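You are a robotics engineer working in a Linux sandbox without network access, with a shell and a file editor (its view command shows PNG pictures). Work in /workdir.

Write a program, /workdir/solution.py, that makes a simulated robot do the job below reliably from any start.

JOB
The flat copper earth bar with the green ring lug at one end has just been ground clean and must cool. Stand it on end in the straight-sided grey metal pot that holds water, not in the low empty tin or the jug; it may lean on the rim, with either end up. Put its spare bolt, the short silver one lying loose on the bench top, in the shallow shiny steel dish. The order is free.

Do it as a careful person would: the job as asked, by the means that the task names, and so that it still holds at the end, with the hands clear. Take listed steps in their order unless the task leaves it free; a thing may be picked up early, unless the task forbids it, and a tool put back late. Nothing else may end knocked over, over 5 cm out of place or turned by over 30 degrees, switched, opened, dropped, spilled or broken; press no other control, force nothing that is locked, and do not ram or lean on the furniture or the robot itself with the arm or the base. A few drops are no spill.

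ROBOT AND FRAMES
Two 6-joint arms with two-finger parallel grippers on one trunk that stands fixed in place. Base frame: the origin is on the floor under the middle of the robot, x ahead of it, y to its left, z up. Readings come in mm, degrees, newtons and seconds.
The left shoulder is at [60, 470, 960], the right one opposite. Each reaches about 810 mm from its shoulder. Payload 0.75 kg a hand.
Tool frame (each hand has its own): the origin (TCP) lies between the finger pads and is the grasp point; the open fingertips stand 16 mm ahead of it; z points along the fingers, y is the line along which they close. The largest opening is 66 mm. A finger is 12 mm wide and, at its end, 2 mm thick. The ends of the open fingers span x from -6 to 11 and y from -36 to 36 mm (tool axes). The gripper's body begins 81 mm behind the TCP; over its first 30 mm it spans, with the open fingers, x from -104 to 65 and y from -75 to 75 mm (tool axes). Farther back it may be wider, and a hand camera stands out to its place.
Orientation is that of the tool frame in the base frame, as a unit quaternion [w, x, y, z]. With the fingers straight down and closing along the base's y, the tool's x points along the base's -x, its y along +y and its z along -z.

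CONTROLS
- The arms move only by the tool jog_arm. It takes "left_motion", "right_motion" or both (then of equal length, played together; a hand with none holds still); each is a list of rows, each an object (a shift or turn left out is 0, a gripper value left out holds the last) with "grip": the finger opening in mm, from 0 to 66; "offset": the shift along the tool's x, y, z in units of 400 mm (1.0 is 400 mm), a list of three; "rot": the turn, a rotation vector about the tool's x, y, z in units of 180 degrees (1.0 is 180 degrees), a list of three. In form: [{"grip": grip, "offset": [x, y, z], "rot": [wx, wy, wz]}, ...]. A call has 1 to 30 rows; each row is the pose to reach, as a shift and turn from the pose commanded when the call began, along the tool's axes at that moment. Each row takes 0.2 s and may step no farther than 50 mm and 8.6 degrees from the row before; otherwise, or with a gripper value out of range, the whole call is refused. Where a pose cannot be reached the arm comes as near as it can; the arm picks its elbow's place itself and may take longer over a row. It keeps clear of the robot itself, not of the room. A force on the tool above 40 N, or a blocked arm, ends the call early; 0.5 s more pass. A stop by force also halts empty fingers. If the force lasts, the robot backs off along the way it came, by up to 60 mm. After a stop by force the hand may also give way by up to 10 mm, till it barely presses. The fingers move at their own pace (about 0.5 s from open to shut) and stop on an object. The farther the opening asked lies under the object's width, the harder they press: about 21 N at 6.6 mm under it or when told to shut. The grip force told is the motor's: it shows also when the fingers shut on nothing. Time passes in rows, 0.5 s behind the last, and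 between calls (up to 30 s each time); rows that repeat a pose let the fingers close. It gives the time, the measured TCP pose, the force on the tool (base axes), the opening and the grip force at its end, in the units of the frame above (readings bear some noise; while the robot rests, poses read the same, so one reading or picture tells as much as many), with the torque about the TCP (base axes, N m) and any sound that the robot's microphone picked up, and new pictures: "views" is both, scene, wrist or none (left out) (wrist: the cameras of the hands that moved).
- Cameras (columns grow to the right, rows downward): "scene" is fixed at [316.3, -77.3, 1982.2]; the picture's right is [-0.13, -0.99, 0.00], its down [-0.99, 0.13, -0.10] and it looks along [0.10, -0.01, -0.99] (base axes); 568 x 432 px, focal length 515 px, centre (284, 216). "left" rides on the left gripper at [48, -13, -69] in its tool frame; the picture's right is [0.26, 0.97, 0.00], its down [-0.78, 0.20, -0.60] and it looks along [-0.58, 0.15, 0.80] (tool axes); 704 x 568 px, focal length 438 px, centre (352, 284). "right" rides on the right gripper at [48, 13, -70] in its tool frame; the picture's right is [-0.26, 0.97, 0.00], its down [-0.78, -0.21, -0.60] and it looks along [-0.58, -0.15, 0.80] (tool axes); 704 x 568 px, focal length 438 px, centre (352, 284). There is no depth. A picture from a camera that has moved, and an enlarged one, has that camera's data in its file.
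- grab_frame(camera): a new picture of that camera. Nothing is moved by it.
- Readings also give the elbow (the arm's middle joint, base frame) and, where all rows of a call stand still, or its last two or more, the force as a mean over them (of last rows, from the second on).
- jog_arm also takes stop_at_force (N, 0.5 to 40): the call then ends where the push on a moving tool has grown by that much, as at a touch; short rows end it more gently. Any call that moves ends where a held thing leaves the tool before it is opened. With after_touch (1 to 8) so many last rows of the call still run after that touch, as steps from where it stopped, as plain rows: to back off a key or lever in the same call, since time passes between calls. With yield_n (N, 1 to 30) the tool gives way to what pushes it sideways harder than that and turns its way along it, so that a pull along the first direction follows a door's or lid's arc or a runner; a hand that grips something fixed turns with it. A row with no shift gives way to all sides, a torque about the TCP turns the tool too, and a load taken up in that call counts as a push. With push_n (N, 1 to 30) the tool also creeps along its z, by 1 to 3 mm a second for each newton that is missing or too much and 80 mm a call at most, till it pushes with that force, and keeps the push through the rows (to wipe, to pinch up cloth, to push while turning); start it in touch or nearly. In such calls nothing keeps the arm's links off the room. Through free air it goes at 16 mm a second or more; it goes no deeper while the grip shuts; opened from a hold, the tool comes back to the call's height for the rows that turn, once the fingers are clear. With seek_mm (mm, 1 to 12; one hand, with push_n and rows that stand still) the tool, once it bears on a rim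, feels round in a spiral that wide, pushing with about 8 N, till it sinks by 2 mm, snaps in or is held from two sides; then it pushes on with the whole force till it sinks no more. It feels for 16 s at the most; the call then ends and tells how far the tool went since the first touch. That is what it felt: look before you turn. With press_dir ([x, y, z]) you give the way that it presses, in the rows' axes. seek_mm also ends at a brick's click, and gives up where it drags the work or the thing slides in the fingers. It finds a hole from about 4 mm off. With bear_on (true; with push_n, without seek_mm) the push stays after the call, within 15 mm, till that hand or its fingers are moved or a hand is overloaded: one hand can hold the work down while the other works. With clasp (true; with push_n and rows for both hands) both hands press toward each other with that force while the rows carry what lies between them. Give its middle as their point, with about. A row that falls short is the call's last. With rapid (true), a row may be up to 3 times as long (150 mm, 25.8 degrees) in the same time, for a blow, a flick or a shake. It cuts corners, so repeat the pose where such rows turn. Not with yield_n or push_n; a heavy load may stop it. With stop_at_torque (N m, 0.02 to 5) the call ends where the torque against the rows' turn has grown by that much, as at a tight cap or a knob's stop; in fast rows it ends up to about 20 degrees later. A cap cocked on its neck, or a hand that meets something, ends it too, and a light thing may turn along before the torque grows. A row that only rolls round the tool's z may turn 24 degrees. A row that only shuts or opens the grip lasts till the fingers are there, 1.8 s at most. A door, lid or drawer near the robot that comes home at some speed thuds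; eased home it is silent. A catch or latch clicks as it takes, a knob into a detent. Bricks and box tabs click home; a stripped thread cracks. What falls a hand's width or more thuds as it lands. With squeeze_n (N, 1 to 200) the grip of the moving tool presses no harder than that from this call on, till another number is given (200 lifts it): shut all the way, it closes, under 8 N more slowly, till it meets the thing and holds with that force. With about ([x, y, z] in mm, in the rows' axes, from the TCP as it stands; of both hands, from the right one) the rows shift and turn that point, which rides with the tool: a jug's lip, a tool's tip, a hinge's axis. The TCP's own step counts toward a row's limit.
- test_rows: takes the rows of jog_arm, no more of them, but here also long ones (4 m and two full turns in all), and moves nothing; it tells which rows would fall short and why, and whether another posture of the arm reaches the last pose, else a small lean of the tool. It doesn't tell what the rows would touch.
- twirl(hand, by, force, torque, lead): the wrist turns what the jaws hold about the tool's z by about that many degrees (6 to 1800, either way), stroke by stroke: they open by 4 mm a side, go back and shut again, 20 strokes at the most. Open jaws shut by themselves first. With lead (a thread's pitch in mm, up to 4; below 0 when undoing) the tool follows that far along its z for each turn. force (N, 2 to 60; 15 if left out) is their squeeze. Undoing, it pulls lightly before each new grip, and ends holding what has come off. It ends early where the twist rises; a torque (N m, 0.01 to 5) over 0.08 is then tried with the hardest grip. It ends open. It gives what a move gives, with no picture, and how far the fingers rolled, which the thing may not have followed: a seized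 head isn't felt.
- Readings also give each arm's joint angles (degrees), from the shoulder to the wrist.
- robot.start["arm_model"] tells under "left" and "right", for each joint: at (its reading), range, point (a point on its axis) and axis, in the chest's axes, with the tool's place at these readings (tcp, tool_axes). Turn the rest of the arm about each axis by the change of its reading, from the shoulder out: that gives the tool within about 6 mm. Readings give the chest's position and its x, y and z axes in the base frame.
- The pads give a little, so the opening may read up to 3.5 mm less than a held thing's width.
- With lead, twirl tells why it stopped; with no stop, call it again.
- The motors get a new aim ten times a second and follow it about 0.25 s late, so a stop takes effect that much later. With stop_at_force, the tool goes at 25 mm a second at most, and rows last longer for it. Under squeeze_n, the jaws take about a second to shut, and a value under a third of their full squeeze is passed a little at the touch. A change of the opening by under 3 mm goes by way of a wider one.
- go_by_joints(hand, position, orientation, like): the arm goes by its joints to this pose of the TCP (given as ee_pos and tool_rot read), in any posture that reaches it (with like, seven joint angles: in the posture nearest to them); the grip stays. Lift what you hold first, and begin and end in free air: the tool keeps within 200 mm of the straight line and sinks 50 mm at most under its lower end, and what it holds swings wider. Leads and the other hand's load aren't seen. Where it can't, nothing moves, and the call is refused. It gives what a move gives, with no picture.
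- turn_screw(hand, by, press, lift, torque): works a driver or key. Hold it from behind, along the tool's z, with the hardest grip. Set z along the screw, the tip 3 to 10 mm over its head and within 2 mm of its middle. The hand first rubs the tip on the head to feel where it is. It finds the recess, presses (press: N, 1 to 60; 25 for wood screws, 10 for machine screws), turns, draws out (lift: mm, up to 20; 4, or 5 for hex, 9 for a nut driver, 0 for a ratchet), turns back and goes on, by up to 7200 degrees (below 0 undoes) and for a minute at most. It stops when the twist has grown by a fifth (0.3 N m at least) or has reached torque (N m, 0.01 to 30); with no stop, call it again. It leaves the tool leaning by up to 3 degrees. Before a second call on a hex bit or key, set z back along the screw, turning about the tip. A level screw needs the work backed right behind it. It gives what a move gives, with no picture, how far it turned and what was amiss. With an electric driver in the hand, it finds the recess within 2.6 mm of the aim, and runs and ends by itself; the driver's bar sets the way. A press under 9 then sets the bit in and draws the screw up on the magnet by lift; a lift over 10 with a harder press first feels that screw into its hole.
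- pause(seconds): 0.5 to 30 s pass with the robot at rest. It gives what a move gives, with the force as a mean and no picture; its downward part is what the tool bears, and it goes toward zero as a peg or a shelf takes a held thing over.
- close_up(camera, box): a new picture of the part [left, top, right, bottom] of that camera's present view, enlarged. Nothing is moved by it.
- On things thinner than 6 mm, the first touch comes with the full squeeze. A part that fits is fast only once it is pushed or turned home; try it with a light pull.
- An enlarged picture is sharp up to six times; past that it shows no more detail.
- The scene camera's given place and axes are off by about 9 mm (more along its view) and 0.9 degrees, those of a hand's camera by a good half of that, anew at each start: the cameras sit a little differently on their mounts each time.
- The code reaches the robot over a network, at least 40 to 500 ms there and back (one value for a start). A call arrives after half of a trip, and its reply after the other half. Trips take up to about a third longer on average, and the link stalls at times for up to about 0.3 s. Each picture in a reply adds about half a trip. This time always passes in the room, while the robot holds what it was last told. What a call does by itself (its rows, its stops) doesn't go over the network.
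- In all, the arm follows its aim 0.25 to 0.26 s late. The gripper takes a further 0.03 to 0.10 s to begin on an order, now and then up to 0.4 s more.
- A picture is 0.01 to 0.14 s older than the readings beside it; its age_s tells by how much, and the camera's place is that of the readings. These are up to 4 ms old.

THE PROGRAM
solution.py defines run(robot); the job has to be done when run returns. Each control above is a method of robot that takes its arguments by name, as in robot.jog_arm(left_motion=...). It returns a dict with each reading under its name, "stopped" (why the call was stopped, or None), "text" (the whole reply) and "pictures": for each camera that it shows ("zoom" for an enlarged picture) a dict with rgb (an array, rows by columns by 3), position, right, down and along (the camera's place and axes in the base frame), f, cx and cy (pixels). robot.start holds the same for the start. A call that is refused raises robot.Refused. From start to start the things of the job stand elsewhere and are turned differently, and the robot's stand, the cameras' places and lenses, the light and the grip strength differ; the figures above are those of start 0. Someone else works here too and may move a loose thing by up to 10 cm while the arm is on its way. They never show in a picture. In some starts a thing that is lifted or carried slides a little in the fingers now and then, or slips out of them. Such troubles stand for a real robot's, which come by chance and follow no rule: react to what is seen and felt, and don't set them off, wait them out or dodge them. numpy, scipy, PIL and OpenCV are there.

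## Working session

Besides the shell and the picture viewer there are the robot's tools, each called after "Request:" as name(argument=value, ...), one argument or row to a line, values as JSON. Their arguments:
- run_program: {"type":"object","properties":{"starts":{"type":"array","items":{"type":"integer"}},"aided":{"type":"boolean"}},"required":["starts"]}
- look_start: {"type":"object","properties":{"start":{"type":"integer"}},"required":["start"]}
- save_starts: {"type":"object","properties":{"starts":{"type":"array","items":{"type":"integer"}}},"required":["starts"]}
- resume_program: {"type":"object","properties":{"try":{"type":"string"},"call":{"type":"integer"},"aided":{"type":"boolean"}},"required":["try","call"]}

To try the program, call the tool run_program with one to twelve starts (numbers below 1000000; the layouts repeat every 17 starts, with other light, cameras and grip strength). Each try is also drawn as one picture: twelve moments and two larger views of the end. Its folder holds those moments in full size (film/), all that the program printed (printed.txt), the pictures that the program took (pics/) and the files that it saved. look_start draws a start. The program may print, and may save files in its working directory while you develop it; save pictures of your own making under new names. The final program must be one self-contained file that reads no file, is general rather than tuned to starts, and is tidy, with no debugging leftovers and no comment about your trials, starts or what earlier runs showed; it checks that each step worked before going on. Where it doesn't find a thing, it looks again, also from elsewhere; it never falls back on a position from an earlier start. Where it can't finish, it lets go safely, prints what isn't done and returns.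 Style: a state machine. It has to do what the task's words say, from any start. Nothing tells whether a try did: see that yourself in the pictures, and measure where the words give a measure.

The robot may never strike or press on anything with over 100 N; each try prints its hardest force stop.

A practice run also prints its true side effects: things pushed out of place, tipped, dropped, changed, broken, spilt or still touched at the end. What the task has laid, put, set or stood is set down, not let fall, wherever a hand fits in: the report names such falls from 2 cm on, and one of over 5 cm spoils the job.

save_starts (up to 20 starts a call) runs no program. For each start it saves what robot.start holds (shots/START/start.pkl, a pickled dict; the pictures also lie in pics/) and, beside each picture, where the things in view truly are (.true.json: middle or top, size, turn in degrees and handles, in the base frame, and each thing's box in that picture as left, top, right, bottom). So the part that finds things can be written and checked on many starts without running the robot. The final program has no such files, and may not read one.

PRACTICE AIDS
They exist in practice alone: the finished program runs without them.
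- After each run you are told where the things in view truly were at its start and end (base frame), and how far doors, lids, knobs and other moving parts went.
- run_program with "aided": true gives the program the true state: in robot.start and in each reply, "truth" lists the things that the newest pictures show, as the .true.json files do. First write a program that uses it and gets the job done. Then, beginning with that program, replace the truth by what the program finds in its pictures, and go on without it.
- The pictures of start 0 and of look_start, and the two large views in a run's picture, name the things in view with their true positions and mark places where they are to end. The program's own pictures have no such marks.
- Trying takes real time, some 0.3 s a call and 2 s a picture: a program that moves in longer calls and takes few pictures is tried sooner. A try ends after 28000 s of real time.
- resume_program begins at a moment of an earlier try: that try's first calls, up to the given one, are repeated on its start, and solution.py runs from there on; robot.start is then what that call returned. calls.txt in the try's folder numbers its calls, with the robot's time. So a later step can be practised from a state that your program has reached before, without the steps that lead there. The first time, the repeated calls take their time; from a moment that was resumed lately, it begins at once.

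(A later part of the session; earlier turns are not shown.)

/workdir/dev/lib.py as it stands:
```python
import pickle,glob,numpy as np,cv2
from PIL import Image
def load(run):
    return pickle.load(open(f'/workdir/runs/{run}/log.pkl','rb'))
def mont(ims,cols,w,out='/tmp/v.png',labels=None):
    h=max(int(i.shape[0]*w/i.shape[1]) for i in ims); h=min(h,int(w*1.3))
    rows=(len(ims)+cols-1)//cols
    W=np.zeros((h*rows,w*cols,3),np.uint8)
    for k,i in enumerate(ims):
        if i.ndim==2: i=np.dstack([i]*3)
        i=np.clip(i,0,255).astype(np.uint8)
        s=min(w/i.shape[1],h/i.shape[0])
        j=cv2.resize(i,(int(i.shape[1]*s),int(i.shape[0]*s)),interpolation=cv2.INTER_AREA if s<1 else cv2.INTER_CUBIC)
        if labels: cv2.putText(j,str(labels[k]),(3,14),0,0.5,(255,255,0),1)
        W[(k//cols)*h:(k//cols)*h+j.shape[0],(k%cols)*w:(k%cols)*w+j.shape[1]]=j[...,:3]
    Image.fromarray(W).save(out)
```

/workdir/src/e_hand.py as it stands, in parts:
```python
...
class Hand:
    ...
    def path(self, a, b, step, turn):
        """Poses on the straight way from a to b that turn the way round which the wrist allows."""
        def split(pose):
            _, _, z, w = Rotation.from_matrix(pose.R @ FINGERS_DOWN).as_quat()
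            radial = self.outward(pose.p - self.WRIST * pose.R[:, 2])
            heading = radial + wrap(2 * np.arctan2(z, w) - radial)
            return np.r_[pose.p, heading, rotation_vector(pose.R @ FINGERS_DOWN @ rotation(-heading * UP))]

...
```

Request:
run_program(
  starts=[204,205,206,207,208,209,210,211,212],
)

```text
start 204: the program ran to its end; ended at 170 s after 107 calls; force stops 0; side effects: none; picture: runs/039_start204/film.png
truly, at the start (base frame, mm): copper earth bar middle [446.0, 260.0, 862.0], turned -99.0 degrees; quench pot middle [419.0, 110.0, 910.0], turned 179.0 degrees; bolt middle [558.0, -374.0, 868.0], turned -58.0 degrees; steel parts dish middle [450.0, -179.0, 881.0], turned 133.0 degrees
truly, at the end (base frame, mm): copper earth bar middle [380.0, 120.0, 950.0], turned -18.0 degrees; quench pot middle [419.0, 110.0, 910.0], turned 179.0 degrees; bolt middle [456.0, -176.0, 882.0], turned 100.0 degrees; steel parts dish middle [450.0, -179.0, 881.0], turned 133.0 degrees; vice jaw middle [357.0, -585.0, 930.0], slid to 0.0 (shut 0.0, open 80.0); vice screw bar middle [283.0, -585.0, 906.0], turned to 0.0 degrees (shut 0.0, open 200.0)
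truly, parts that move: vice jaw slides from 0 (shut) to 80 (open) mm: 0 at the start, 0 to 0 on the way, 0 at the end; vice screw bar turns from 0 (shut) to 200 (open) degrees: 0 at the start, 0 to 0 on the way, 0 at the end; rag drawer slides from 0 (shut) to 320 (open) mm: 0 at the start, 0 to 0 on the way, 0 at the end; tool drawer slides from 0 (shut) to 320 (open) mm: 0 at the start, 0 to 0 on the way, 0 at the end; stone cover turns from 0 (shut) to 85 (open) degrees: 0 at the start, 0 to 0 on the way, 0 at the end; grinder drawer slides from 0 (shut) to 320 (open) mm: 0 at the start, 0 to 0 on the way, 0 at the end
The bolt is in the dish.
The bar is in the pot.

start 205: the program ran to its end; ended at 183 s after 86 calls; force stops 0; side effects: none; picture: runs/039_start205/film.png
truly, at the start (base frame, mm): copper earth bar middle [564.0, 330.0, 862.0], turned -16.0 degrees; quench pot middle [562.0, 137.0, 910.0], turned -164.0 degrees; bolt middle [442.0, -196.0, 868.0], turned 171.0 degrees; steel parts dish middle [508.0, -70.0, 881.0], turned -27.0 degrees
truly, at the end (base frame, mm): copper earth bar middle [525.0, 150.0, 949.0], turned -19.0 degrees; quench pot middle [562.0, 137.0, 910.0], turned -164.0 degrees; bolt middle [512.0, -68.0, 882.0], turned -134.0 degrees; steel parts dish middle [508.0, -70.0, 881.0], turned -27.0 degrees; vice screw bar middle [333.0, -535.0, 906.0], turned to 0.0 degrees (shut 0.0, open 200.0); vice jaw middle [408.0, -535.0, 930.0], slid to 0.0 (shut 0.0, open 80.0)
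truly, parts that move: vice screw bar turns from 0 (shut) to 200 (open) degrees: 0 at the start, 0 to 0 on the way, 0 at the end; vice jaw slides from 0 (shut) to 80 (open) mm: 0 at the start, 0 to 0 on the way, 0 at the end; rag drawer slides from 0 (shut) to 320 (open) mm: 0 at the start, 0 to 0 on the way, 0 at the end; tool drawer slides from 0 (shut) to 320 (open) mm: 0 at the start, 0 to 0 on the way, 0 at the end
The bolt is in the dish.
The bar is in the pot.

start 206: the program ran to its end; ended at 164 s after 95 calls; force stops 0; side effects: none; picture: runs/039_start206/film.png
truly, at the start (base frame, mm): copper earth bar middle [486.0, 226.0, 862.0], turned 2.0 degrees; quench pot middle [549.0, 103.0, 910.0], turned -175.0 degrees; bolt middle [482.0, -366.0, 868.0], turned 81.0 degrees; steel parts dish middle [470.0, -163.0, 881.0], turned -37.0 degrees
truly, at the end (base frame, mm): copper earth bar middle [525.0, 134.0, 949.0], turned -48.0 degrees; quench pot middle [549.0, 103.0, 910.0], turned -175.0 degrees; bolt middle [474.0, -158.0, 882.0], turned -108.0 degrees; steel parts dish middle [470.0, -163.0, 881.0], turned -37.0 degrees; vice jaw middle [358.0, -585.0, 930.0], slid to 0.0 (shut 0.0, open 80.0); vice screw bar middle [283.0, -585.0, 906.0], turned to 0.0 degrees (shut 0.0, open 200.0)
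truly, parts that move: vice jaw slides from 0 (shut) to 80 (open) mm: 0 at the start, 0 to 0 on the way, 0 at the end; vice screw bar turns from 0 (shut) to 200 (open) degrees: 0 at the start, 0 to 0 on the way, 0 at the end; rag drawer slides from 0 (shut) to 320 (open) mm: 0 at the start, 0 to 0 on the way, 0 at the end; tool drawer slides from 0 (shut) to 320 (open) mm: 0 at the start, 0 to 0 on the way, 0 at the end
The bolt is in the dish.
The bar is in the pot.

start 207: the program ran to its end; ended at 196 s after 101 calls; force stops 0; side effects: none; picture: runs/039_start207/film.png
truly, at the start (base frame, mm): copper earth bar middle [482.0, 346.0, 862.0], turned -81.0 degrees; quench pot middle [431.0, 102.0, 910.0], turned -115.0 degrees; bolt middle [454.0, -349.0, 868.0], turned 175.0 degrees; steel parts dish middle [502.0, -61.0, 881.0], turned 167.0 degrees
truly, at the end (base frame, mm): copper earth bar middle [434.0, 83.0, 932.0], turned 131.0 degrees; quench pot middle [431.0, 101.0, 910.0], turned -115.0 degrees; bolt middle [501.0, -64.0, 882.0], turned -133.0 degrees; steel parts dish middle [502.0, -61.0, 881.0], turned 167.0 degrees; vice jaw middle [357.0, -585.0, 930.0], slid to 0.0 (shut 0.0, open 80.0); vice screw bar middle [283.0, -585.0, 906.0], turned to 0.0 degrees (shut 0.0, open 200.0)
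truly, parts that move: vice jaw slides from 0 (shut) to 80 (open) mm: 0 at the start, 0 to 0 on the way, 0 at the end; vice screw bar turns from 0 (shut) to 200 (open) degrees: 0 at the start, 0 to 0 on the way, 0 at the end; rag drawer slides from 0 (shut) to 320 (open) mm: 0 at the start, 0 to 0 on the way, 0 at the end; tool drawer slides from 0 (shut) to 320 (open) mm: 0 at the start, 0 to 0 on the way, 0 at the end; grinder drawer slides from 0 (shut) to 320 (open) mm: 0 at the start, 0 to 0 on the way, 0 at the end; jack release valve turns from 0 (shut) to 180 (open) degrees: 0 at the start, 0 to 0 on the way, 0 at the end
pick_bolt: the bolt is not where it was
The bolt is in the dish.
The bar is in the pot.

start 208: the program ran to its end; ended at 195 s after 101 calls; force stops 0; side effects: bolt was let fall 4 cm into its place; picture: runs/039_start208/film.png
truly, at the start (base frame, mm): copper earth bar middle [418.0, 295.0, 862.0], turned 62.0 degrees; quench pot middle [346.0, 72.0, 910.0], turned -86.0 degrees; bolt middle [434.0, -267.0, 868.0], turned 110.0 degrees; steel parts dish middle [373.0, -125.0, 881.0], turned 176.0 degrees; tool drawer middle [483.0, 87.0, 753.0], slid to 0.0 (shut 0.0, open 320.0)
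truly, at the end (base frame, mm): copper earth bar middle [348.0, 112.0, 950.0], turned -101.0 degrees; quench pot middle [346.0, 72.0, 910.0], turned -86.0 degrees; bolt middle [378.0, -134.0, 882.0], turned 98.0 degrees; steel parts dish middle [373.0, -125.0, 881.0], turned 176.0 degrees; vice jaw middle [308.0, -585.0, 930.0], slid to 0.0 (shut 0.0, open 80.0); vice screw bar middle [233.0, -585.0, 906.0], turned to 0.0 degrees (shut 0.0, open 200.0)
truly, parts that move: tool drawer slides from 0 (shut) to 320 (open) mm: 0 at the start, 0 to 0 on the way, 0 at the end; vice jaw slides from 0 (shut) to 80 (open) mm: 0 at the start, 0 to 0 on the way, 0 at the end; vice screw bar turns from 0 (shut) to 200 (open) degrees: 0 at the start, 0 to 0 on the way, 0 at the end; rag drawer slides from 0 (shut) to 320 (open) mm: 0 at the start, 0 to 0 on the way, 0 at the end; stone cover turns from 0 (shut) to 85 (open) degrees: 0 at the start, 0 to 0 on the way, 0 at the end; grinder drawer slides from 0 (shut) to 320 (open) mm: 0 at the start, 0 to 0 on the way, 0 at the end
pick_bolt: the bolt has slipped out of the fingers
back_off: the right arm was stopped: stopped in row 1 (right hand): the held thing left the tool; the commanded pose is now the measured one
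place_bolt: the bolt has slipped out of the fingers
back_off: the right arm was stopped: stopped in row 2 (right hand): the held thing left the tool; the commanded pose is now the measured one
NOT DONE AS ASKED: the bolt is in the dish, but it fell in and was not set down.
The bar is in the pot.

start 209: the program ran to its end; ended at 163 s after 99 calls; force stops 0; side effects: none; picture: runs/039_start209/film.png
truly, at the start (base frame, mm): copper earth bar middle [473.0, 347.0, 862.0], turned -128.0 degrees; quench pot middle [396.0, 110.0, 910.0], turned -6.0 degrees; bolt middle [418.0, -252.0, 868.0], turned -169.0 degrees; steel parts dish middle [447.0, -136.0, 881.0], turned 95.0 degrees
truly, at the end (base frame, mm): copper earth bar middle [404.0, 97.0, 930.0], turned 140.0 degrees; quench pot middle [395.0, 110.0, 910.0], turned -7.0 degrees; bolt middle [514.0, -123.0, 882.0], turned -125.0 degrees; steel parts dish middle [512.0, -121.0, 881.0], turned 95.0 degrees; vice jaw middle [358.0, -635.0, 930.0], slid to 0.0 (shut 0.0, open 80.0); vice screw bar middle [283.0, -635.0, 906.0], turned to 0.0 degrees (shut 0.0, open 200.0)
truly, parts that move: rag drawer slides from 0 (shut) to 320 (open) mm: 0 at the start, 0 to 0 on the way, 0 at the end; tool drawer slides from 0 (shut) to 320 (open) mm: 0 at the start, 0 to 0 on the way, 0 at the end; grinder drawer slides from 0 (shut) to 320 (open) mm: 0 at the start, 0 to 0 on the way, 0 at the end; jack release valve turns from 0 (shut) to 180 (open) degrees: 0 at the start, 0 to 0 on the way, 0 at the end; jack pump lever turns from -8 (shut) to 40 (open) degrees: -0 at the start, -0 to -0 on the way, -0 at the end; vice jaw slides from 0 (shut) to 80 (open) mm: 0 at the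 start, 0 to 0 on the way, 0 at the end; vice screw bar turns from 0 (shut) to 200 (open) degrees: 0 at the start, 0 to 0 on the way, 0 at the end
place_bolt: the dish is not where it was
The bolt is in the dish.
The bar is in the pot.

start 210: the program ran to its end; ended at 172 s after 101 calls; force stops 0; side effects: none; picture: runs/039_start210/film.png
truly, at the start (base frame, mm): copper earth bar middle [418.0, 309.0, 862.0], turned -104.0 degrees; quench pot middle [435.0, 54.0, 910.0], turned -6.0 degrees; bolt middle [514.0, -375.0, 868.0], turned 134.0 degrees; steel parts dish middle [398.0, -220.0, 881.0], turned 119.0 degrees; stone cover catch middle [424.0, 714.0, 1052.0], turned to 0.0 degrees (shut 0.0, open 90.0); stone cover middle [375.0, 717.0, 975.0], turned to 0.0 degrees (shut 0.0, open 85.0); sanding block middle [625.0, -125.0, 875.0], turned -32.0 degrees; plaited rope middle [521.0, 808.0, 971.0]
truly, at the end (base frame, mm): copper earth bar middle [401.0, 73.0, 949.0], turned -24.0 degrees; quench pot middle [435.0, 54.0, 910.0], turned -6.0 degrees; bolt middle [402.0, -228.0, 882.0], turned -83.0 degrees; steel parts dish middle [398.0, -220.0, 881.0], turned 119.0 degrees; vice jaw middle [307.0, -635.0, 930.0], slid to 0.0 (shut 0.0, open 80.0); vice screw bar middle [233.0, -635.0, 906.0], turned to 0.0 degrees (shut 0.0, open 200.0)
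truly, parts that move: stone cover catch turns from 0 (shut) to 90 (open) degrees: 0 at the start, 0 to 0 on the way, 0 at the end; stone cover turns from 0 (shut) to 85 (open) degrees: 0 at the start, 0 to 0 on the way, 0 at the end; vice jaw slides from 0 (shut) to 80 (open) mm: 0 at the start, 0 to 0 on the way, 0 at the end; vice screw bar turns from 0 (shut) to 200 (open) degrees: 0 at the start, 0 to 0 on the way, 0 at the end; rag drawer slides from 0 (shut) to 320 (open) mm: 0 at the start, 0 to 0 on the way, 0 at the end; grinding wheel turns from 0 (shut) to 360 (open) degrees: 0 at the start, 0 to 0 on the way, 0 at the end; tool rest slides from 0 (shut) to 16 (open) mm: 0 at the start, 0 to 0 on the way, 0 at the end; grinder drawer slides from 0 (shut) to 320 (open) mm: 0 at the start, 0 to 0 on the way, 0 at the end
pick_bolt: the bolt is not where it was
The bolt is in the dish.
The bar is in the pot.

start 211: the program ran to its end; ended at 177 s after 95 calls; force stops 0; side effects: none; picture: runs/039_start211/film.png
truly, at the start (base frame, mm): copper earth bar middle [365.0, 197.0, 862.0], turned 36.0 degrees; quench pot middle [363.0, 6.0, 910.0], turned -161.0 degrees; bolt middle [509.0, -392.0, 868.0], turned -102.0 degrees; steel parts dish middle [465.0, -148.0, 881.0], turned -177.0 degrees; sanding block middle [625.0, -125.0, 875.0], turned -32.0 degrees; tool drawer middle [483.0, 37.0, 753.0], slid to 0.0 (shut 0.0, open 320.0)
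truly, at the end (base frame, mm): copper earth bar middle [354.0, 44.0, 949.0], turned -73.0 degrees; quench pot middle [363.0, 6.0, 910.0], turned -161.0 degrees; bolt middle [471.0, -149.0, 882.0], turned -101.0 degrees; steel parts dish middle [465.0, -148.0, 881.0], turned -176.0 degrees; vice jaw middle [307.0, -635.0, 930.0], slid to 0.0 (shut 0.0, open 80.0); vice screw bar middle [233.0, -635.0, 906.0], turned to 0.0 degrees (shut 0.0, open 200.0)
truly, parts that move: tool drawer slides from 0 (shut) to 320 (open) mm: 0 at the start, 0 to 0 on the way, 0 at the end; vice jaw slides from 0 (shut) to 80 (open) mm: 0 at the start, 0 to 0 on the way, 0 at the end; vice screw bar turns from 0 (shut) to 200 (open) degrees: 0 at the start, 0 to 0 on the way, 0 at the end; rag drawer slides from 0 (shut) to 320 (open) mm: 0 at the start, 0 to 0 on the way, 0 at the end
The bolt is in the dish.
The bar is in the pot.

start 212: the program ran to its end; ended at 147 s after 95 calls; force stops 0; side effects: none; picture: runs/039_start212/film.png
truly, at the start (base frame, mm): copper earth bar middle [385.0, 432.0, 862.0], turned 77.0 degrees; quench pot middle [374.0, 223.0, 910.0], turned 55.0 degrees; bolt middle [399.0, -288.0, 868.0], turned -80.0 degrees; steel parts dish middle [407.0, -32.0, 881.0], turned 59.0 degrees; sanding block middle [625.0, -25.0, 875.0], turned -32.0 degrees
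truly, at the end (base frame, mm): copper earth bar middle [375.0, 262.0, 949.0], turned -83.0 degrees; quench pot middle [374.0, 223.0, 910.0], turned 55.0 degrees; bolt middle [406.0, -36.0, 882.0], turned -114.0 degrees; steel parts dish middle [407.0, -32.0, 881.0], turned 59.0 degrees; vice jaw middle [308.0, -535.0, 930.0], slid to 0.0 (shut 0.0, open 80.0); vice screw bar middle [233.0, -535.0, 906.0], turned to 0.0 degrees (shut 0.0, open 200.0)
truly, parts that move: vice screw bar turns from 0 (shut) to 200 (open) degrees: 0 at the start, 0 to 0 on the way, 0 at the end; rag drawer slides from 0 (shut) to 320 (open) mm: 0 at the start, 0 to 0 on the way, 0 at the end; tool drawer slides from 0 (shut) to 320 (open) mm: 0 at the start, 0 to 0 on the way, 0 at the end; stone cover turns from 0 (shut) to 85 (open) degrees: 0 at the start, 0 to 0 on the way, 0 at the end; vice jaw slides from 0 (shut) to 80 (open) mm: 0 at the start, 0 to 0 on the way, 0 at the end
The bolt is in the dish.
The bar is in the pot.
```

View /workdir/runs/039_start208/film.png

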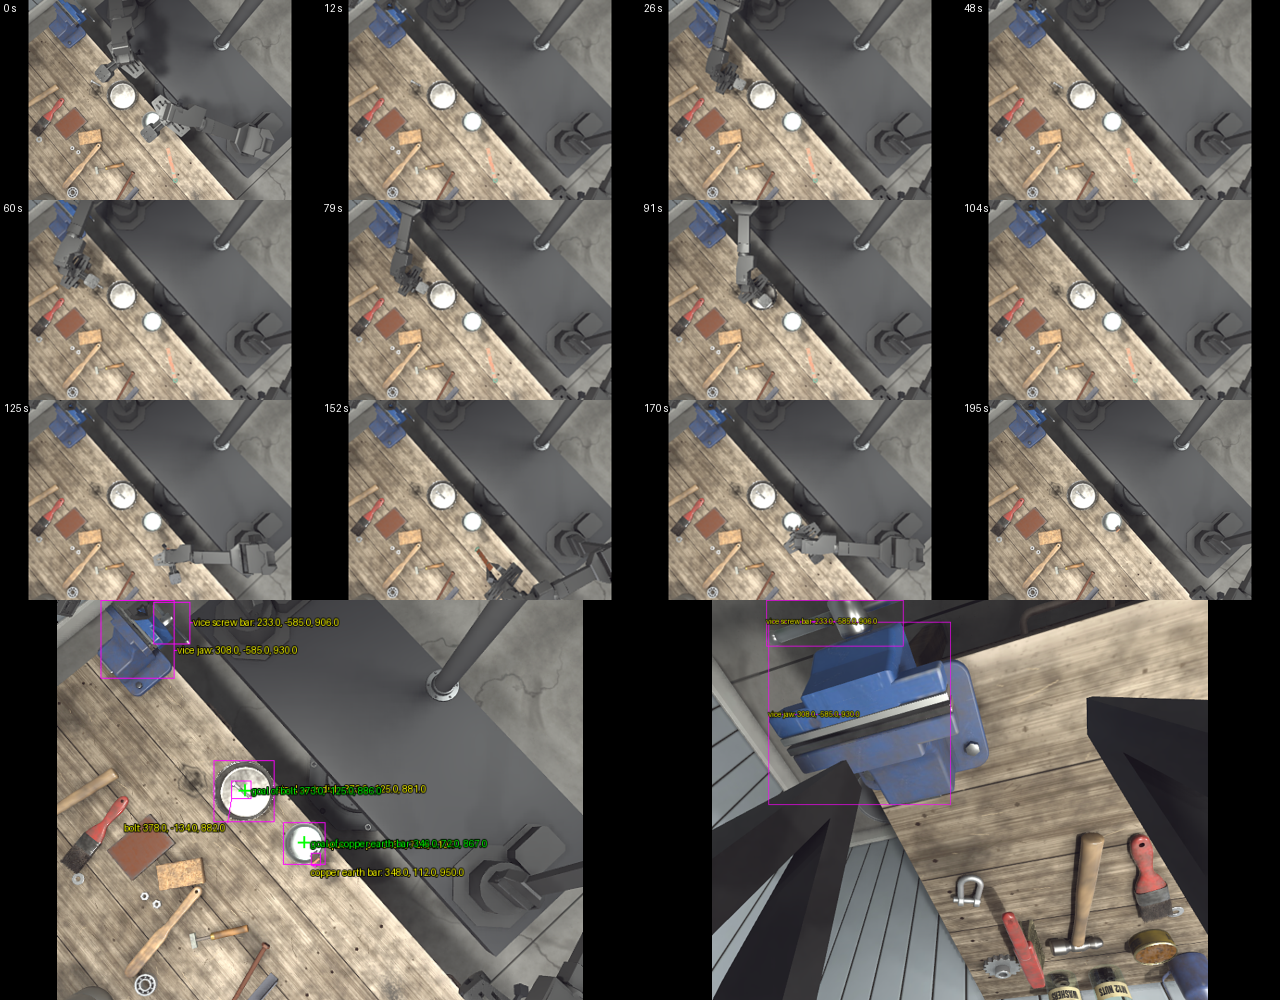

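```bash
cd /workdir && ls runs/039_start208 runs/039_start208/film; ls runs/039_start208/pics | grep png | tr '\n' ' '; sed -n 1,70p runs/039_start208/calls.txt | tr '\n' ';'
```

```text
runs/039_start208:
calls.txt
film
film.png
pics
printed.txt
solution.py

runs/039_start208/film:
00_0s.png
01_12s.png
02_26s.png
03_48s.png
04_60s.png
05_79s.png
06_91s.png
07_104s.png
08_125s.png
09_152s.png
10_170s.png
11_195s.png
000_left.png 000_right.png 000_scene.png 004_scene.png 005_zoom.png 006_zoom.png 007_zoom.png 008_zoom.png 011_right.png 014_right.png 017_right.png 019_right.png 033_scene.png 034_zoom.png 035_zoom.png 036_zoom.png 037_zoom.png 040_right.png 043_right.png 046_right.png 048_right.png 061_right.png 068_scene.png 069_zoom.png 070_zoom.png 071_zoom.png 072_zoom.png 075_left.png 078_left.png 080_left.png 083_left.png 099_left.png 100_left.png 103_left.png 106_left.png 108_left.png 121_left.png 123_scene.png 124_zoom.png 125_zoom.png 126_zoom.png 1 2.8 s jog_arm;2 5.6 s jog_arm;3 5.9 s grab_frame;4 6.9 s close_up;5 8.2 s close_up;6 10.3 s close_up;7 11.4 s close_up;8 15.9 s jog_arm;9 17.0 s jog_arm;10 21.2 s jog_arm;11 22.3 s jog_arm;12 25.4 s jog_arm;13 26.4 s jog_arm;14 28.8 s jog_arm;15 29.9 s jog_arm;16 32.3 s jog_arm;17 33.6 s jog_arm;18 34.9 s jog_arm;19 36.1 s jog_arm;20 37.4 s jog_arm;21 39.2 s jog_arm;22 41.2 s jog_arm;23 42.3 s jog_arm;24 43.9 s jog_arm;25 48.3 s jog_arm;26 48.7 s grab_frame;27 49.6 s close_up;28 51.1 s close_up;29 53.2 s close_up;30 54.2 s close_up;31 58.6 s jog_arm;32 59.7 s jog_arm;33 63.2 s jog_arm;34 64.3 s jog_arm;35 67.2 s jog_arm;36 68.2 s jog_arm;37 70.4 s jog_arm;38 71.5 s jog_arm;39 73.9 s jog_arm;40 75.1 s jog_arm;41 76.5 s jog_arm;42 77.8 s jog_arm;43 79.1 s jog_arm;44 80.4 s jog_arm;45 82.1 s jog_arm;46 84.2 s jog_arm;47 85.9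 s jog_arm;48 87.0 s jog_arm;49 90.1 s jog_arm;50 91.2 s jog_arm;51 93.3 s jog_arm;52 97.2 s jog_arm;53 97.6 s grab_frame;54 98.6 s close_up;55 100.3 s close_up;56 102.1 s close_up;57 103.3 s close_up;58 106.4 s jog_arm;59 107.4 s jog_arm;60 111.1 s jog_arm;61 112.2 s jog_arm;62 116.8 s jog_arm;63 117.9 s jog_arm;64 121.1 s jog_arm;65 122.1 s jog_arm;66 125.3 s jog_arm;67 126.6 s jog_arm;68 127.8 s jog_arm;69 129.1 s jog_arm;70 130.4 s jog_arm;
```

Request:
run_program(
  starts=[213,214,215,216,217,218,219,220],
)

```text
start 213: the program ran to its end; ended at 292 s after 143 calls; force stops 0; side effects: none; picture: runs/040_start213/film.png
truly, at the start (base frame, mm): copper earth bar middle [461.0, 348.0, 862.0], turned -65.0 degrees; quench pot middle [507.0, 187.0, 910.0], turned 86.0 degrees; bolt middle [423.0, -267.0, 868.0], turned -120.0 degrees; steel parts dish middle [435.0, -39.0, 881.0], turned 156.0 degrees
truly, at the end (base frame, mm): copper earth bar middle [468.0, 192.0, 949.0], turned -2.0 degrees; quench pot middle [507.0, 187.0, 910.0], turned 86.0 degrees; bolt middle [440.0, -39.0, 881.0], turned -113.0 degrees; steel parts dish middle [435.0, -39.0, 881.0], turned 156.0 degrees; vice jaw middle [358.0, -535.0, 930.0], slid to 0.0 (shut 0.0, open 80.0); vice screw bar middle [283.0, -535.0, 906.0], turned to 0.0 degrees (shut 0.0, open 200.0)
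truly, parts that move: vice jaw slides from 0 (shut) to 80 (open) mm: 0 at the start, 0 to 0 on the way, 0 at the end; vice screw bar turns from 0 (shut) to 200 (open) degrees: 0 at the start, 0 to 0 on the way, 0 at the end; rag drawer slides from 0 (shut) to 320 (open) mm: 0 at the start, 0 to 0 on the way, 0 at the end; tool drawer slides from 0 (shut) to 320 (open) mm: 0 at the start, 0 to 0 on the way, 0 at the end; grinder drawer slides from 0 (shut) to 320 (open) mm: 0 at the start, 0 to 0 on the way, 0 at the end
pick_bolt: the bolt has slipped out of the fingers
back_off: the right arm was stopped: stopped in row 1 (right hand): the held thing left the tool; the commanded pose is now the measured one
The bolt is in the dish.
The bar is in the pot.

start 214: the program ran to its end; ended at 176 s after 102 calls; force stops 0; side effects: none; picture: runs/040_start214/film.png
truly, at the start (base frame, mm): copper earth bar middle [501.0, 337.0, 862.0], turned -100.0 degrees; quench pot middle [347.0, 166.0, 910.0], turned 23.0 degrees; bolt middle [354.0, -245.0, 868.0], turned -9.0 degrees; steel parts dish middle [420.0, -87.0, 881.0], turned -64.0 degrees; sanding block middle [625.0, -75.0, 875.0], turned -32.0 degrees
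truly, at the end (base frame, mm): copper earth bar middle [308.0, 158.0, 949.0], turned 36.0 degrees; quench pot middle [347.0, 166.0, 910.0], turned 23.0 degrees; bolt middle [419.0, -85.0, 882.0], turned -137.0 degrees; steel parts dish middle [420.0, -87.0, 881.0], turned -64.0 degrees; vice jaw middle [308.0, -585.0, 930.0], slid to 0.0 (shut 0.0, open 80.0); vice screw bar middle [233.0, -585.0, 906.0], turned to 0.0 degrees (shut 0.0, open 200.0)
truly, parts that move: vice jaw slides from 0 (shut) to 80 (open) mm: 0 at the start, 0 to 0 on the way, 0 at the end; vice screw bar turns from 0 (shut) to 200 (open) degrees: 0 at the start, 0 to 0 on the way, 0 at the end; rag drawer slides from 0 (shut) to 320 (open) mm: 0 at the start, 0 to 0 on the way, 0 at the end; tool drawer slides from 0 (shut) to 320 (open) mm: 0 at the start, 0 to 0 on the way, 0 at the end; jack release valve turns from 0 (shut) to 180 (open) degrees: 0 at the start, 0 to 0 on the way, 0 at the end; jack pump lever turns from -8 (shut) to 40 (open) degrees: -0 at the start, -0 to -0 on the way, -0 at the end; grinder drawer slides from 0 (shut) to 320 (open) mm: 0 at the start, 0 to 0 on the way, 0 at the end; jack ram slides from 0 (shut) to 70 (open) mm: -0 at the start, -0 to -0 on the way, -0 at the end
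The bolt is in the dish.
The bar is in the pot.

start 215: the program ran to its end; ended at 223 s after 131 calls; force stops 0; side effects: none; picture: runs/040_start215/film.png
truly, at the start (base frame, mm): copper earth bar middle [433.0, 237.0, 862.0], turned 140.0 degrees; quench pot middle [379.0, 43.0, 910.0], turned 89.0 degrees; bolt middle [422.0, -375.0, 868.0], turned 22.0 degrees; steel parts dish middle [368.0, -223.0, 881.0], turned -127.0 degrees; sanding block middle [575.0, -175.0, 875.0], turned -32.0 degrees; long rusty bolt middle [605.0, 118.0, 870.0], turned 18.0 degrees; wheel dresser middle [601.0, 0.0, 869.0], turned -29.0 degrees; tool drawer middle [433.0, -13.0, 753.0], slid to 0.0 (shut 0.0, open 320.0); steel base plate middle [610.0, -295.0, 865.0], turned -90.0 degrees; centre punch middle [585.0, 250.0, 866.0], turned -32.0 degrees
truly, at the end (base frame, mm): copper earth bar middle [344.0, 61.0, 949.0], turned -26.0 degrees; quench pot middle [379.0, 43.0, 910.0], turned 89.0 degrees; bolt middle [372.0, -217.0, 882.0], turned 91.0 degrees; steel parts dish middle [368.0, -223.0, 881.0], turned -127.0 degrees; vice jaw middle [258.0, -685.0, 930.0], slid to 0.0 (shut 0.0, open 80.0); vice screw bar middle [183.0, -685.0, 906.0], turned to 0.0 degrees (shut 0.0, open 200.0); rag drawer middle [433.0, -468.0, 753.0], slid to 0.0 (shut 0.0, open 320.0); grinder drawer middle [431.0, 547.0, 753.0], slid to 0.0 (shut 0.0, open 320.0)
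truly, parts that move: tool drawer slides from 0 (shut) to 320 (open) mm: 0 at the start, 0 to 0 on the way, 0 at the end; grinder drawer slides from 0 (shut) to 320 (open) mm: 0 at the start, 0 to 0 on the way, 0 at the end; vice jaw slides from 0 (shut) to 80 (open) mm: 0 at the start, 0 to 0 on the way, 0 at the end; rag drawer slides from 0 (shut) to 320 (open) mm: 0 at the start, 0 to 0 on the way, 0 at the end; right bit case catch turns from 0 (shut) to 70 (open) degrees: -0 at the start, -0 to -0 on the way, -0 at the end; jack release valve turns from 0 (shut) to 180 (open) degrees: 0 at the start, 0 to 0 on the way, 0 at the end; jack pump lever turns from -8 (shut) to 40 (open) degrees: -0 at the start, -0 to -0 on the way, -0 at the end; vice screw bar turns from 0 (shut) to 200 (open) degrees: 0 at the start, 0 to 0 on the way, 0 at the end
pick_bar: the bar is not where it was
pick_bar: the bar has slipped out of the fingers
The bolt is in the dish.
The bar is in the pot.

start 216: the program ran to its end; ended at 186 s after 89 calls; force stops 0; side effects: none; picture: runs/040_start216/film.png
truly, at the start (base frame, mm): copper earth bar middle [406.0, 261.0, 862.0], turned 31.0 degrees; quench pot middle [513.0, 94.0, 910.0], turned 82.0 degrees; bolt middle [437.0, -371.0, 868.0], turned -73.0 degrees; steel parts dish middle [416.0, -124.0, 881.0], turned -34.0 degrees; sanding block middle [625.0, -75.0, 875.0], turned -32.0 degrees; tool drawer middle [483.0, 87.0, 753.0], slid to 0.0 (shut 0.0, open 320.0); vice jaw middle [307.0, -585.0, 930.0], slid to 0.0 (shut 0.0, open 80.0)
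truly, at the end (base frame, mm): copper earth bar middle [493.0, 128.0, 949.0], turned -80.0 degrees; quench pot middle [513.0, 94.0, 910.0], turned 82.0 degrees; bolt middle [421.0, -124.0, 882.0], turned -106.0 degrees; steel parts dish middle [416.0, -124.0, 881.0], turned -34.0 degrees; vice jaw middle [307.0, -585.0, 930.0], slid to 0.0 (shut 0.0, open 80.0); vice screw bar middle [233.0, -585.0, 906.0], turned to 0.0 degrees (shut 0.0, open 200.0)
truly, parts that move: tool drawer slides from 0 (shut) to 320 (open) mm: 0 at the start, 0 to 0 on the way, 0 at the end; vice jaw slides from 0 (shut) to 80 (open) mm: 0 at the start, 0 to 0 on the way, 0 at the end; vice screw bar turns from 0 (shut) to 200 (open) degrees: 0 at the start, 0 to 0 on the way, 0 at the end; rag drawer slides from 0 (shut) to 320 (open) mm: 0 at the start, 0 to 0 on the way, 0 at the end
The bolt is in the dish.
The bar is in the pot.

start 217: the program ran to its end; ended at 202 s after 107 calls; force stops 0; side effects: none; picture: runs/040_start217/film.png
truly, at the start (base frame, mm): copper earth bar middle [523.0, 325.0, 862.0], turned 148.0 degrees; quench pot middle [460.0, 76.0, 910.0], turned 3.0 degrees; bolt middle [443.0, -212.0, 868.0], turned 0.0 degrees; steel parts dish middle [428.0, -82.0, 881.0], turned 79.0 degrees
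truly, at the end (base frame, mm): copper earth bar middle [421.0, 84.0, 950.0], turned -19.0 degrees; quench pot middle [460.0, 76.0, 910.0], turned 3.0 degrees; bolt middle [428.0, -82.0, 882.0], turned -108.0 degrees; steel parts dish middle [426.0, -81.0, 881.0], turned 79.0 degrees; vice jaw middle [358.0, -585.0, 930.0], slid to 0.0 (shut 0.0, open 80.0); vice screw bar middle [283.0, -585.0, 906.0], turned to 0.0 degrees (shut 0.0, open 200.0)
truly, parts that move: vice jaw slides from 0 (shut) to 80 (open) mm: 0 at the start, 0 to 0 on the way, 0 at the end; vice screw bar turns from 0 (shut) to 200 (open) degrees: 0 at the start, 0 to 0 on the way, 0 at the end; rag drawer slides from 0 (shut) to 320 (open) mm: 0 at the start, 0 to 0 on the way, 0 at the end; tool drawer slides from 0 (shut) to 320 (open) mm: 0 at the start, 0 to 0 on the way, 0 at the end; stone cover turns from 0 (shut) to 85 (open) degrees: 0 at the start, 0 to 0 on the way, 0 at the end; tool rest slides from 0 (shut) to 16 (open) mm: 0 at the start, 0 to 0 on the way, 0 at the end; grinding wheel turns from 0 (shut) to 360 (open) degrees: 0 at the start, 0 to 0 on the way, 0 at the end; grinder drawer slides from 0 (shut) to 320 (open) mm: 0 at the start, 0 to 0 on the way, 0 at the end
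The bolt is in the dish.
The bar is in the pot.

start 218: the program ran to its end; ended at 161 s after 83 calls; force stops 0; side effects: none; picture: runs/040_start218/film.png
truly, at the start (base frame, mm): copper earth bar middle [473.0, 393.0, 862.0], turned 37.0 degrees; quench pot middle [440.0, 106.0, 910.0], turned 129.0 degrees; bolt middle [399.0, -272.0, 868.0], turned -154.0 degrees; steel parts dish middle [395.0, -80.0, 881.0], turned 4.0 degrees; tool drawer middle [483.0, 87.0, 753.0], slid to 0.0 (shut 0.0, open 320.0); long rusty bolt middle [655.0, 218.0, 870.0], turned 18.0 degrees; sanding block middle [625.0, -75.0, 875.0], turned -32.0 degrees; wheel dresser middle [651.0, 100.0, 869.0], turned -29.0 degrees
truly, at the end (base frame, mm): copper earth bar middle [428.0, 143.0, 950.0], turned -79.0 degrees; quench pot middle [440.0, 106.0, 910.0], turned 128.0 degrees; bolt middle [399.0, -85.0, 882.0], turned -107.0 degrees; steel parts dish middle [395.0, -80.0, 881.0], turned 4.0 degrees; vice jaw middle [308.0, -585.0, 930.0], slid to 0.0 (shut 0.0, open 80.0); vice screw bar middle [233.0, -585.0, 906.0], turned to 0.0 degrees (shut 0.0, open 200.0)
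truly, parts that move: tool drawer slides from 0 (shut) to 320 (open) mm: 0 at the start, 0 to 0 on the way, 0 at the end; vice screw bar turns from 0 (shut) to 200 (open) degrees: 0 at the start, 0 to 0 on the way, 0 at the end; rag drawer slides from 0 (shut) to 320 (open) mm: 0 at the start, 0 to 0 on the way, 0 at the end; stone cover turns from 0 (shut) to 85 (open) degrees: 0 at the start, 0 to 0 on the way, 0 at the end; jack release valve turns from 0 (shut) to 180 (open) degrees: 0 at the start, 0 to 0 on the way, 0 at the end; jack pump lever turns from -8 (shut) to 40 (open) degrees: -0 at the start, -0 to -0 on the way, -0 at the end; vice jaw slides from 0 (shut) to 80 (open) mm: 0 at the start, 0 to 0 on the way, 0 at the end
The bolt is in the dish.
The bar is in the pot.

start 219: the program ran to its end; ended at 167 s after 95 calls; force stops 0; side effects: none; picture: runs/040_start219/film.png
truly, at the start (base frame, mm): copper earth bar middle [530.0, 173.0, 862.0], turned -109.0 degrees; quench pot middle [467.0, 4.0, 910.0], turned 146.0 degrees; bolt middle [419.0, -411.0, 868.0], turned -83.0 degrees; steel parts dish middle [492.0, -175.0, 881.0], turned 81.0 degrees; stone cover catch middle [474.0, 714.0, 1052.0], turned to 0.0 degrees (shut 0.0, open 90.0); stone cover middle [425.0, 717.0, 975.0], turned to 0.0 degrees (shut 0.0, open 85.0); grinding wheel middle [420.0, 747.0, 975.0], turned to 0.0 degrees (shut 0.0, open 360.0)
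truly, at the end (base frame, mm): copper earth bar middle [434.0, 25.0, 950.0], turned -26.0 degrees; quench pot middle [467.0, 4.0, 910.0], turned 146.0 degrees; bolt middle [492.0, -178.0, 882.0], turned -130.0 degrees; steel parts dish middle [492.0, -175.0, 881.0], turned 81.0 degrees; vice jaw middle [357.0, -635.0, 930.0], slid to 0.0 (shut 0.0, open 80.0); vice screw bar middle [283.0, -635.0, 906.0], turned to 0.0 degrees (shut 0.0, open 200.0)
truly, parts that move: stone cover catch turns from 0 (shut) to 90 (open) degrees: 0 at the start, 0 to 0 on the way, 0 at the end; stone cover turns from 0 (shut) to 85 (open) degrees: 0 at the start, 0 to 0 on the way, 0 at the end; grinding wheel turns from 0 (shut) to 360 (open) degrees: 0 at the start, 0 to 0 on the way, 0 at the end; vice jaw slides from 0 (shut) to 80 (open) mm: 0 at the start, 0 to 0 on the way, 0 at the end; vice screw bar turns from 0 (shut) to 200 (open) degrees: 0 at the start, 0 to 0 on the way, 0 at the end; rag drawer slides from 0 (shut) to 320 (open) mm: 0 at the start, 0 to 0 on the way, 0 at the end; tool drawer slides from 0 (shut) to 320 (open) mm: 0 at the start, 0 to 0 on the way, 0 at the end; jack release valve turns from 0 (shut) to 180 (open) degrees: 0 at the start, 0 to 0 on the way, 0 at the end
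The bolt is in the dish.
The bar is in the pot.

start 220: the program ran to its end; ended at 161 s after 92 calls; force stops 0; side effects: none; picture: runs/040_start220/film.png
truly, at the start (base frame, mm): copper earth bar middle [429.0, 309.0, 862.0], turned 129.0 degrees; quench pot middle [401.0, 34.0, 910.0], turned -176.0 degrees; bolt middle [601.0, -399.0, 868.0], turned -92.0 degrees; steel parts dish middle [511.0, -162.0, 881.0], turned 177.0 degrees
truly, at the end (base frame, mm): copper earth bar middle [415.0, 26.0, 931.0], turned 136.0 degrees; quench pot middle [401.0, 34.0, 910.0], turned -176.0 degrees; bolt middle [517.0, -167.0, 882.0], turned -88.0 degrees; steel parts dish middle [511.0, -162.0, 881.0], turned 177.0 degrees; vice jaw middle [358.0, -635.0, 930.0], slid to 0.0 (shut 0.0, open 80.0); vice screw bar middle [283.0, -635.0, 906.0], turned to 0.0 degrees (shut 0.0, open 200.0)
truly, parts that move: vice jaw slides from 0 (shut) to 80 (open) mm: 0 at the start, 0 to 0 on the way, 0 at the end; vice screw bar turns from 0 (shut) to 200 (open) degrees: 0 at the start, 0 to 0 on the way, 0 at the end; rag drawer slides from 0 (shut) to 320 (open) mm: 0 at the start, 0 to 0 on the way, 0 at the end; tool drawer slides from 0 (shut) to 320 (open) mm: 0 at the start, 0 to 0 on the way, 0 at the end; grinder drawer slides from 0 (shut) to 320 (open) mm: 0 at the start, 0 to 0 on the way, 0 at the end; stone cover turns from 0 (shut) to 85 (open) degrees: 0 at the start, 0 to 0 on the way, 0 at the end
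The bolt is in the dish.
The bar is in the pot.
```

```bash
cd /workdir && ls runs/040_start213/pics | grep png | tr '\n' ' '; python3 - <<'EOF'
import sys,glob; sys.path.insert(0,'/workdir/dev')
from lib import *
fs=sorted(glob.glob('/workdir/runs/040_start213/pics/*.png'))
fs=[f for f in fs if 15<int(f.split('/')[-1][:3])<125][:32]
mont([np.array(Image.open(f).convert('RGB')) for f in fs],8,230,labels=[f.split('/')[-1][:9] for f in fs])
EOF
```

```text
000_left.png 000_right.png 000_scene.png 004_scene.png 005_zoom.png 006_zoom.png 007_zoom.png 010_right.png 013_right.png 016_right.png 018_right.png 034_scene.png 035_zoom.png 036_zoom.png 037_zoom.png 040_right.png 043_right.png 045_right.png 048_right.png 060_right.png 062_right.png 082_right.png 085_scene.png 086_zoom.png 087_zoom.png 089_right.png 092_right.png 094_right.png 097_right.png 099_right.png 102_right.png 106_left.png 108_left.png 111_left.png 114_left.png 117_left.png 119_left.png 122_left.png 138_left.png 142_left.png 145_left.png 146_left.png 149_left.png 151_left.png 154_left.png 171_left.png 174_scene.png 175_zoom.png 176_zoom.png 
```

View /tmp/v.png

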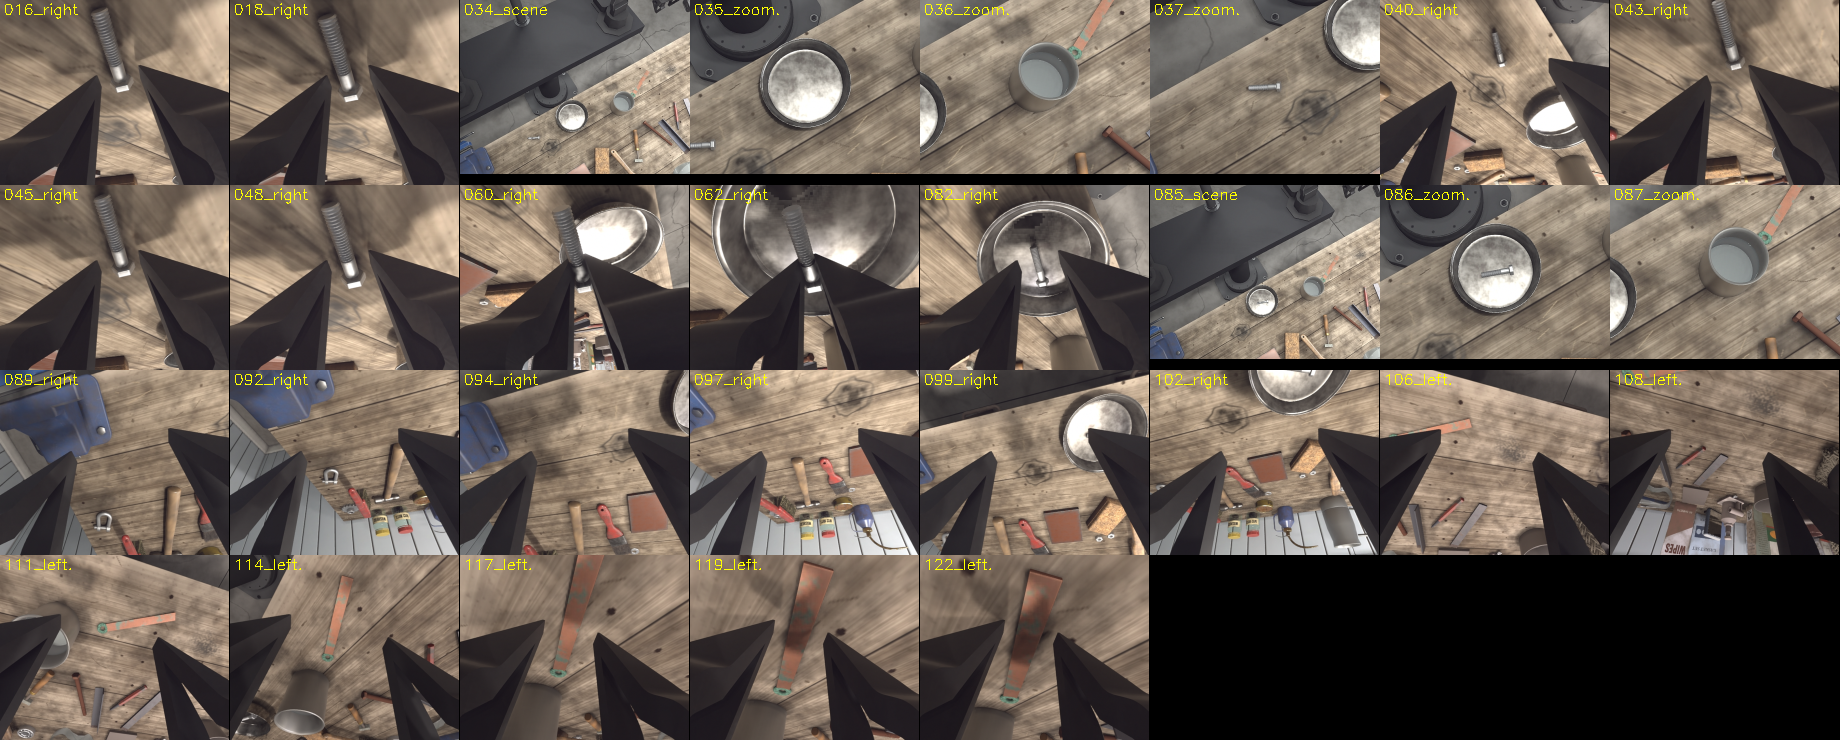

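```bash
cd /workdir && cat > dev/ends.py <<'EOF'
import sys,glob; sys.path.insert(0,'/workdir/dev')
from lib import *
ims,lab=[],[]
for r in sys.argv[1:]:
  for d in sorted(glob.glob(f'/workdir/runs/{r}_*')):
    fs=sorted(glob.glob(d+'/pics/*.png')); n=lambda f:int(f.split('/')[-1][:3])
    last=max(n(f) for f in fs if 'scene' in f)
    dish=[f for f in fs if n(f)>last and 'zoom' in f][0]; hand=[f for f in fs if 'left' in f][-1]
    for f in (dish,hand):
        a=np.array(Image.open(f).convert('RGB')); h,w=a.shape[:2]
        ims.append(a[h//6:5*h//6,w//4:3*w//4] if f is dish else a[:3*h//4,w//6:5*w//6]); lab.append(d[-3:])
mont(ims,10,180,labels=lab)
EOF
python3 dev/ends.py 039 040
```

```text
(no output)
```

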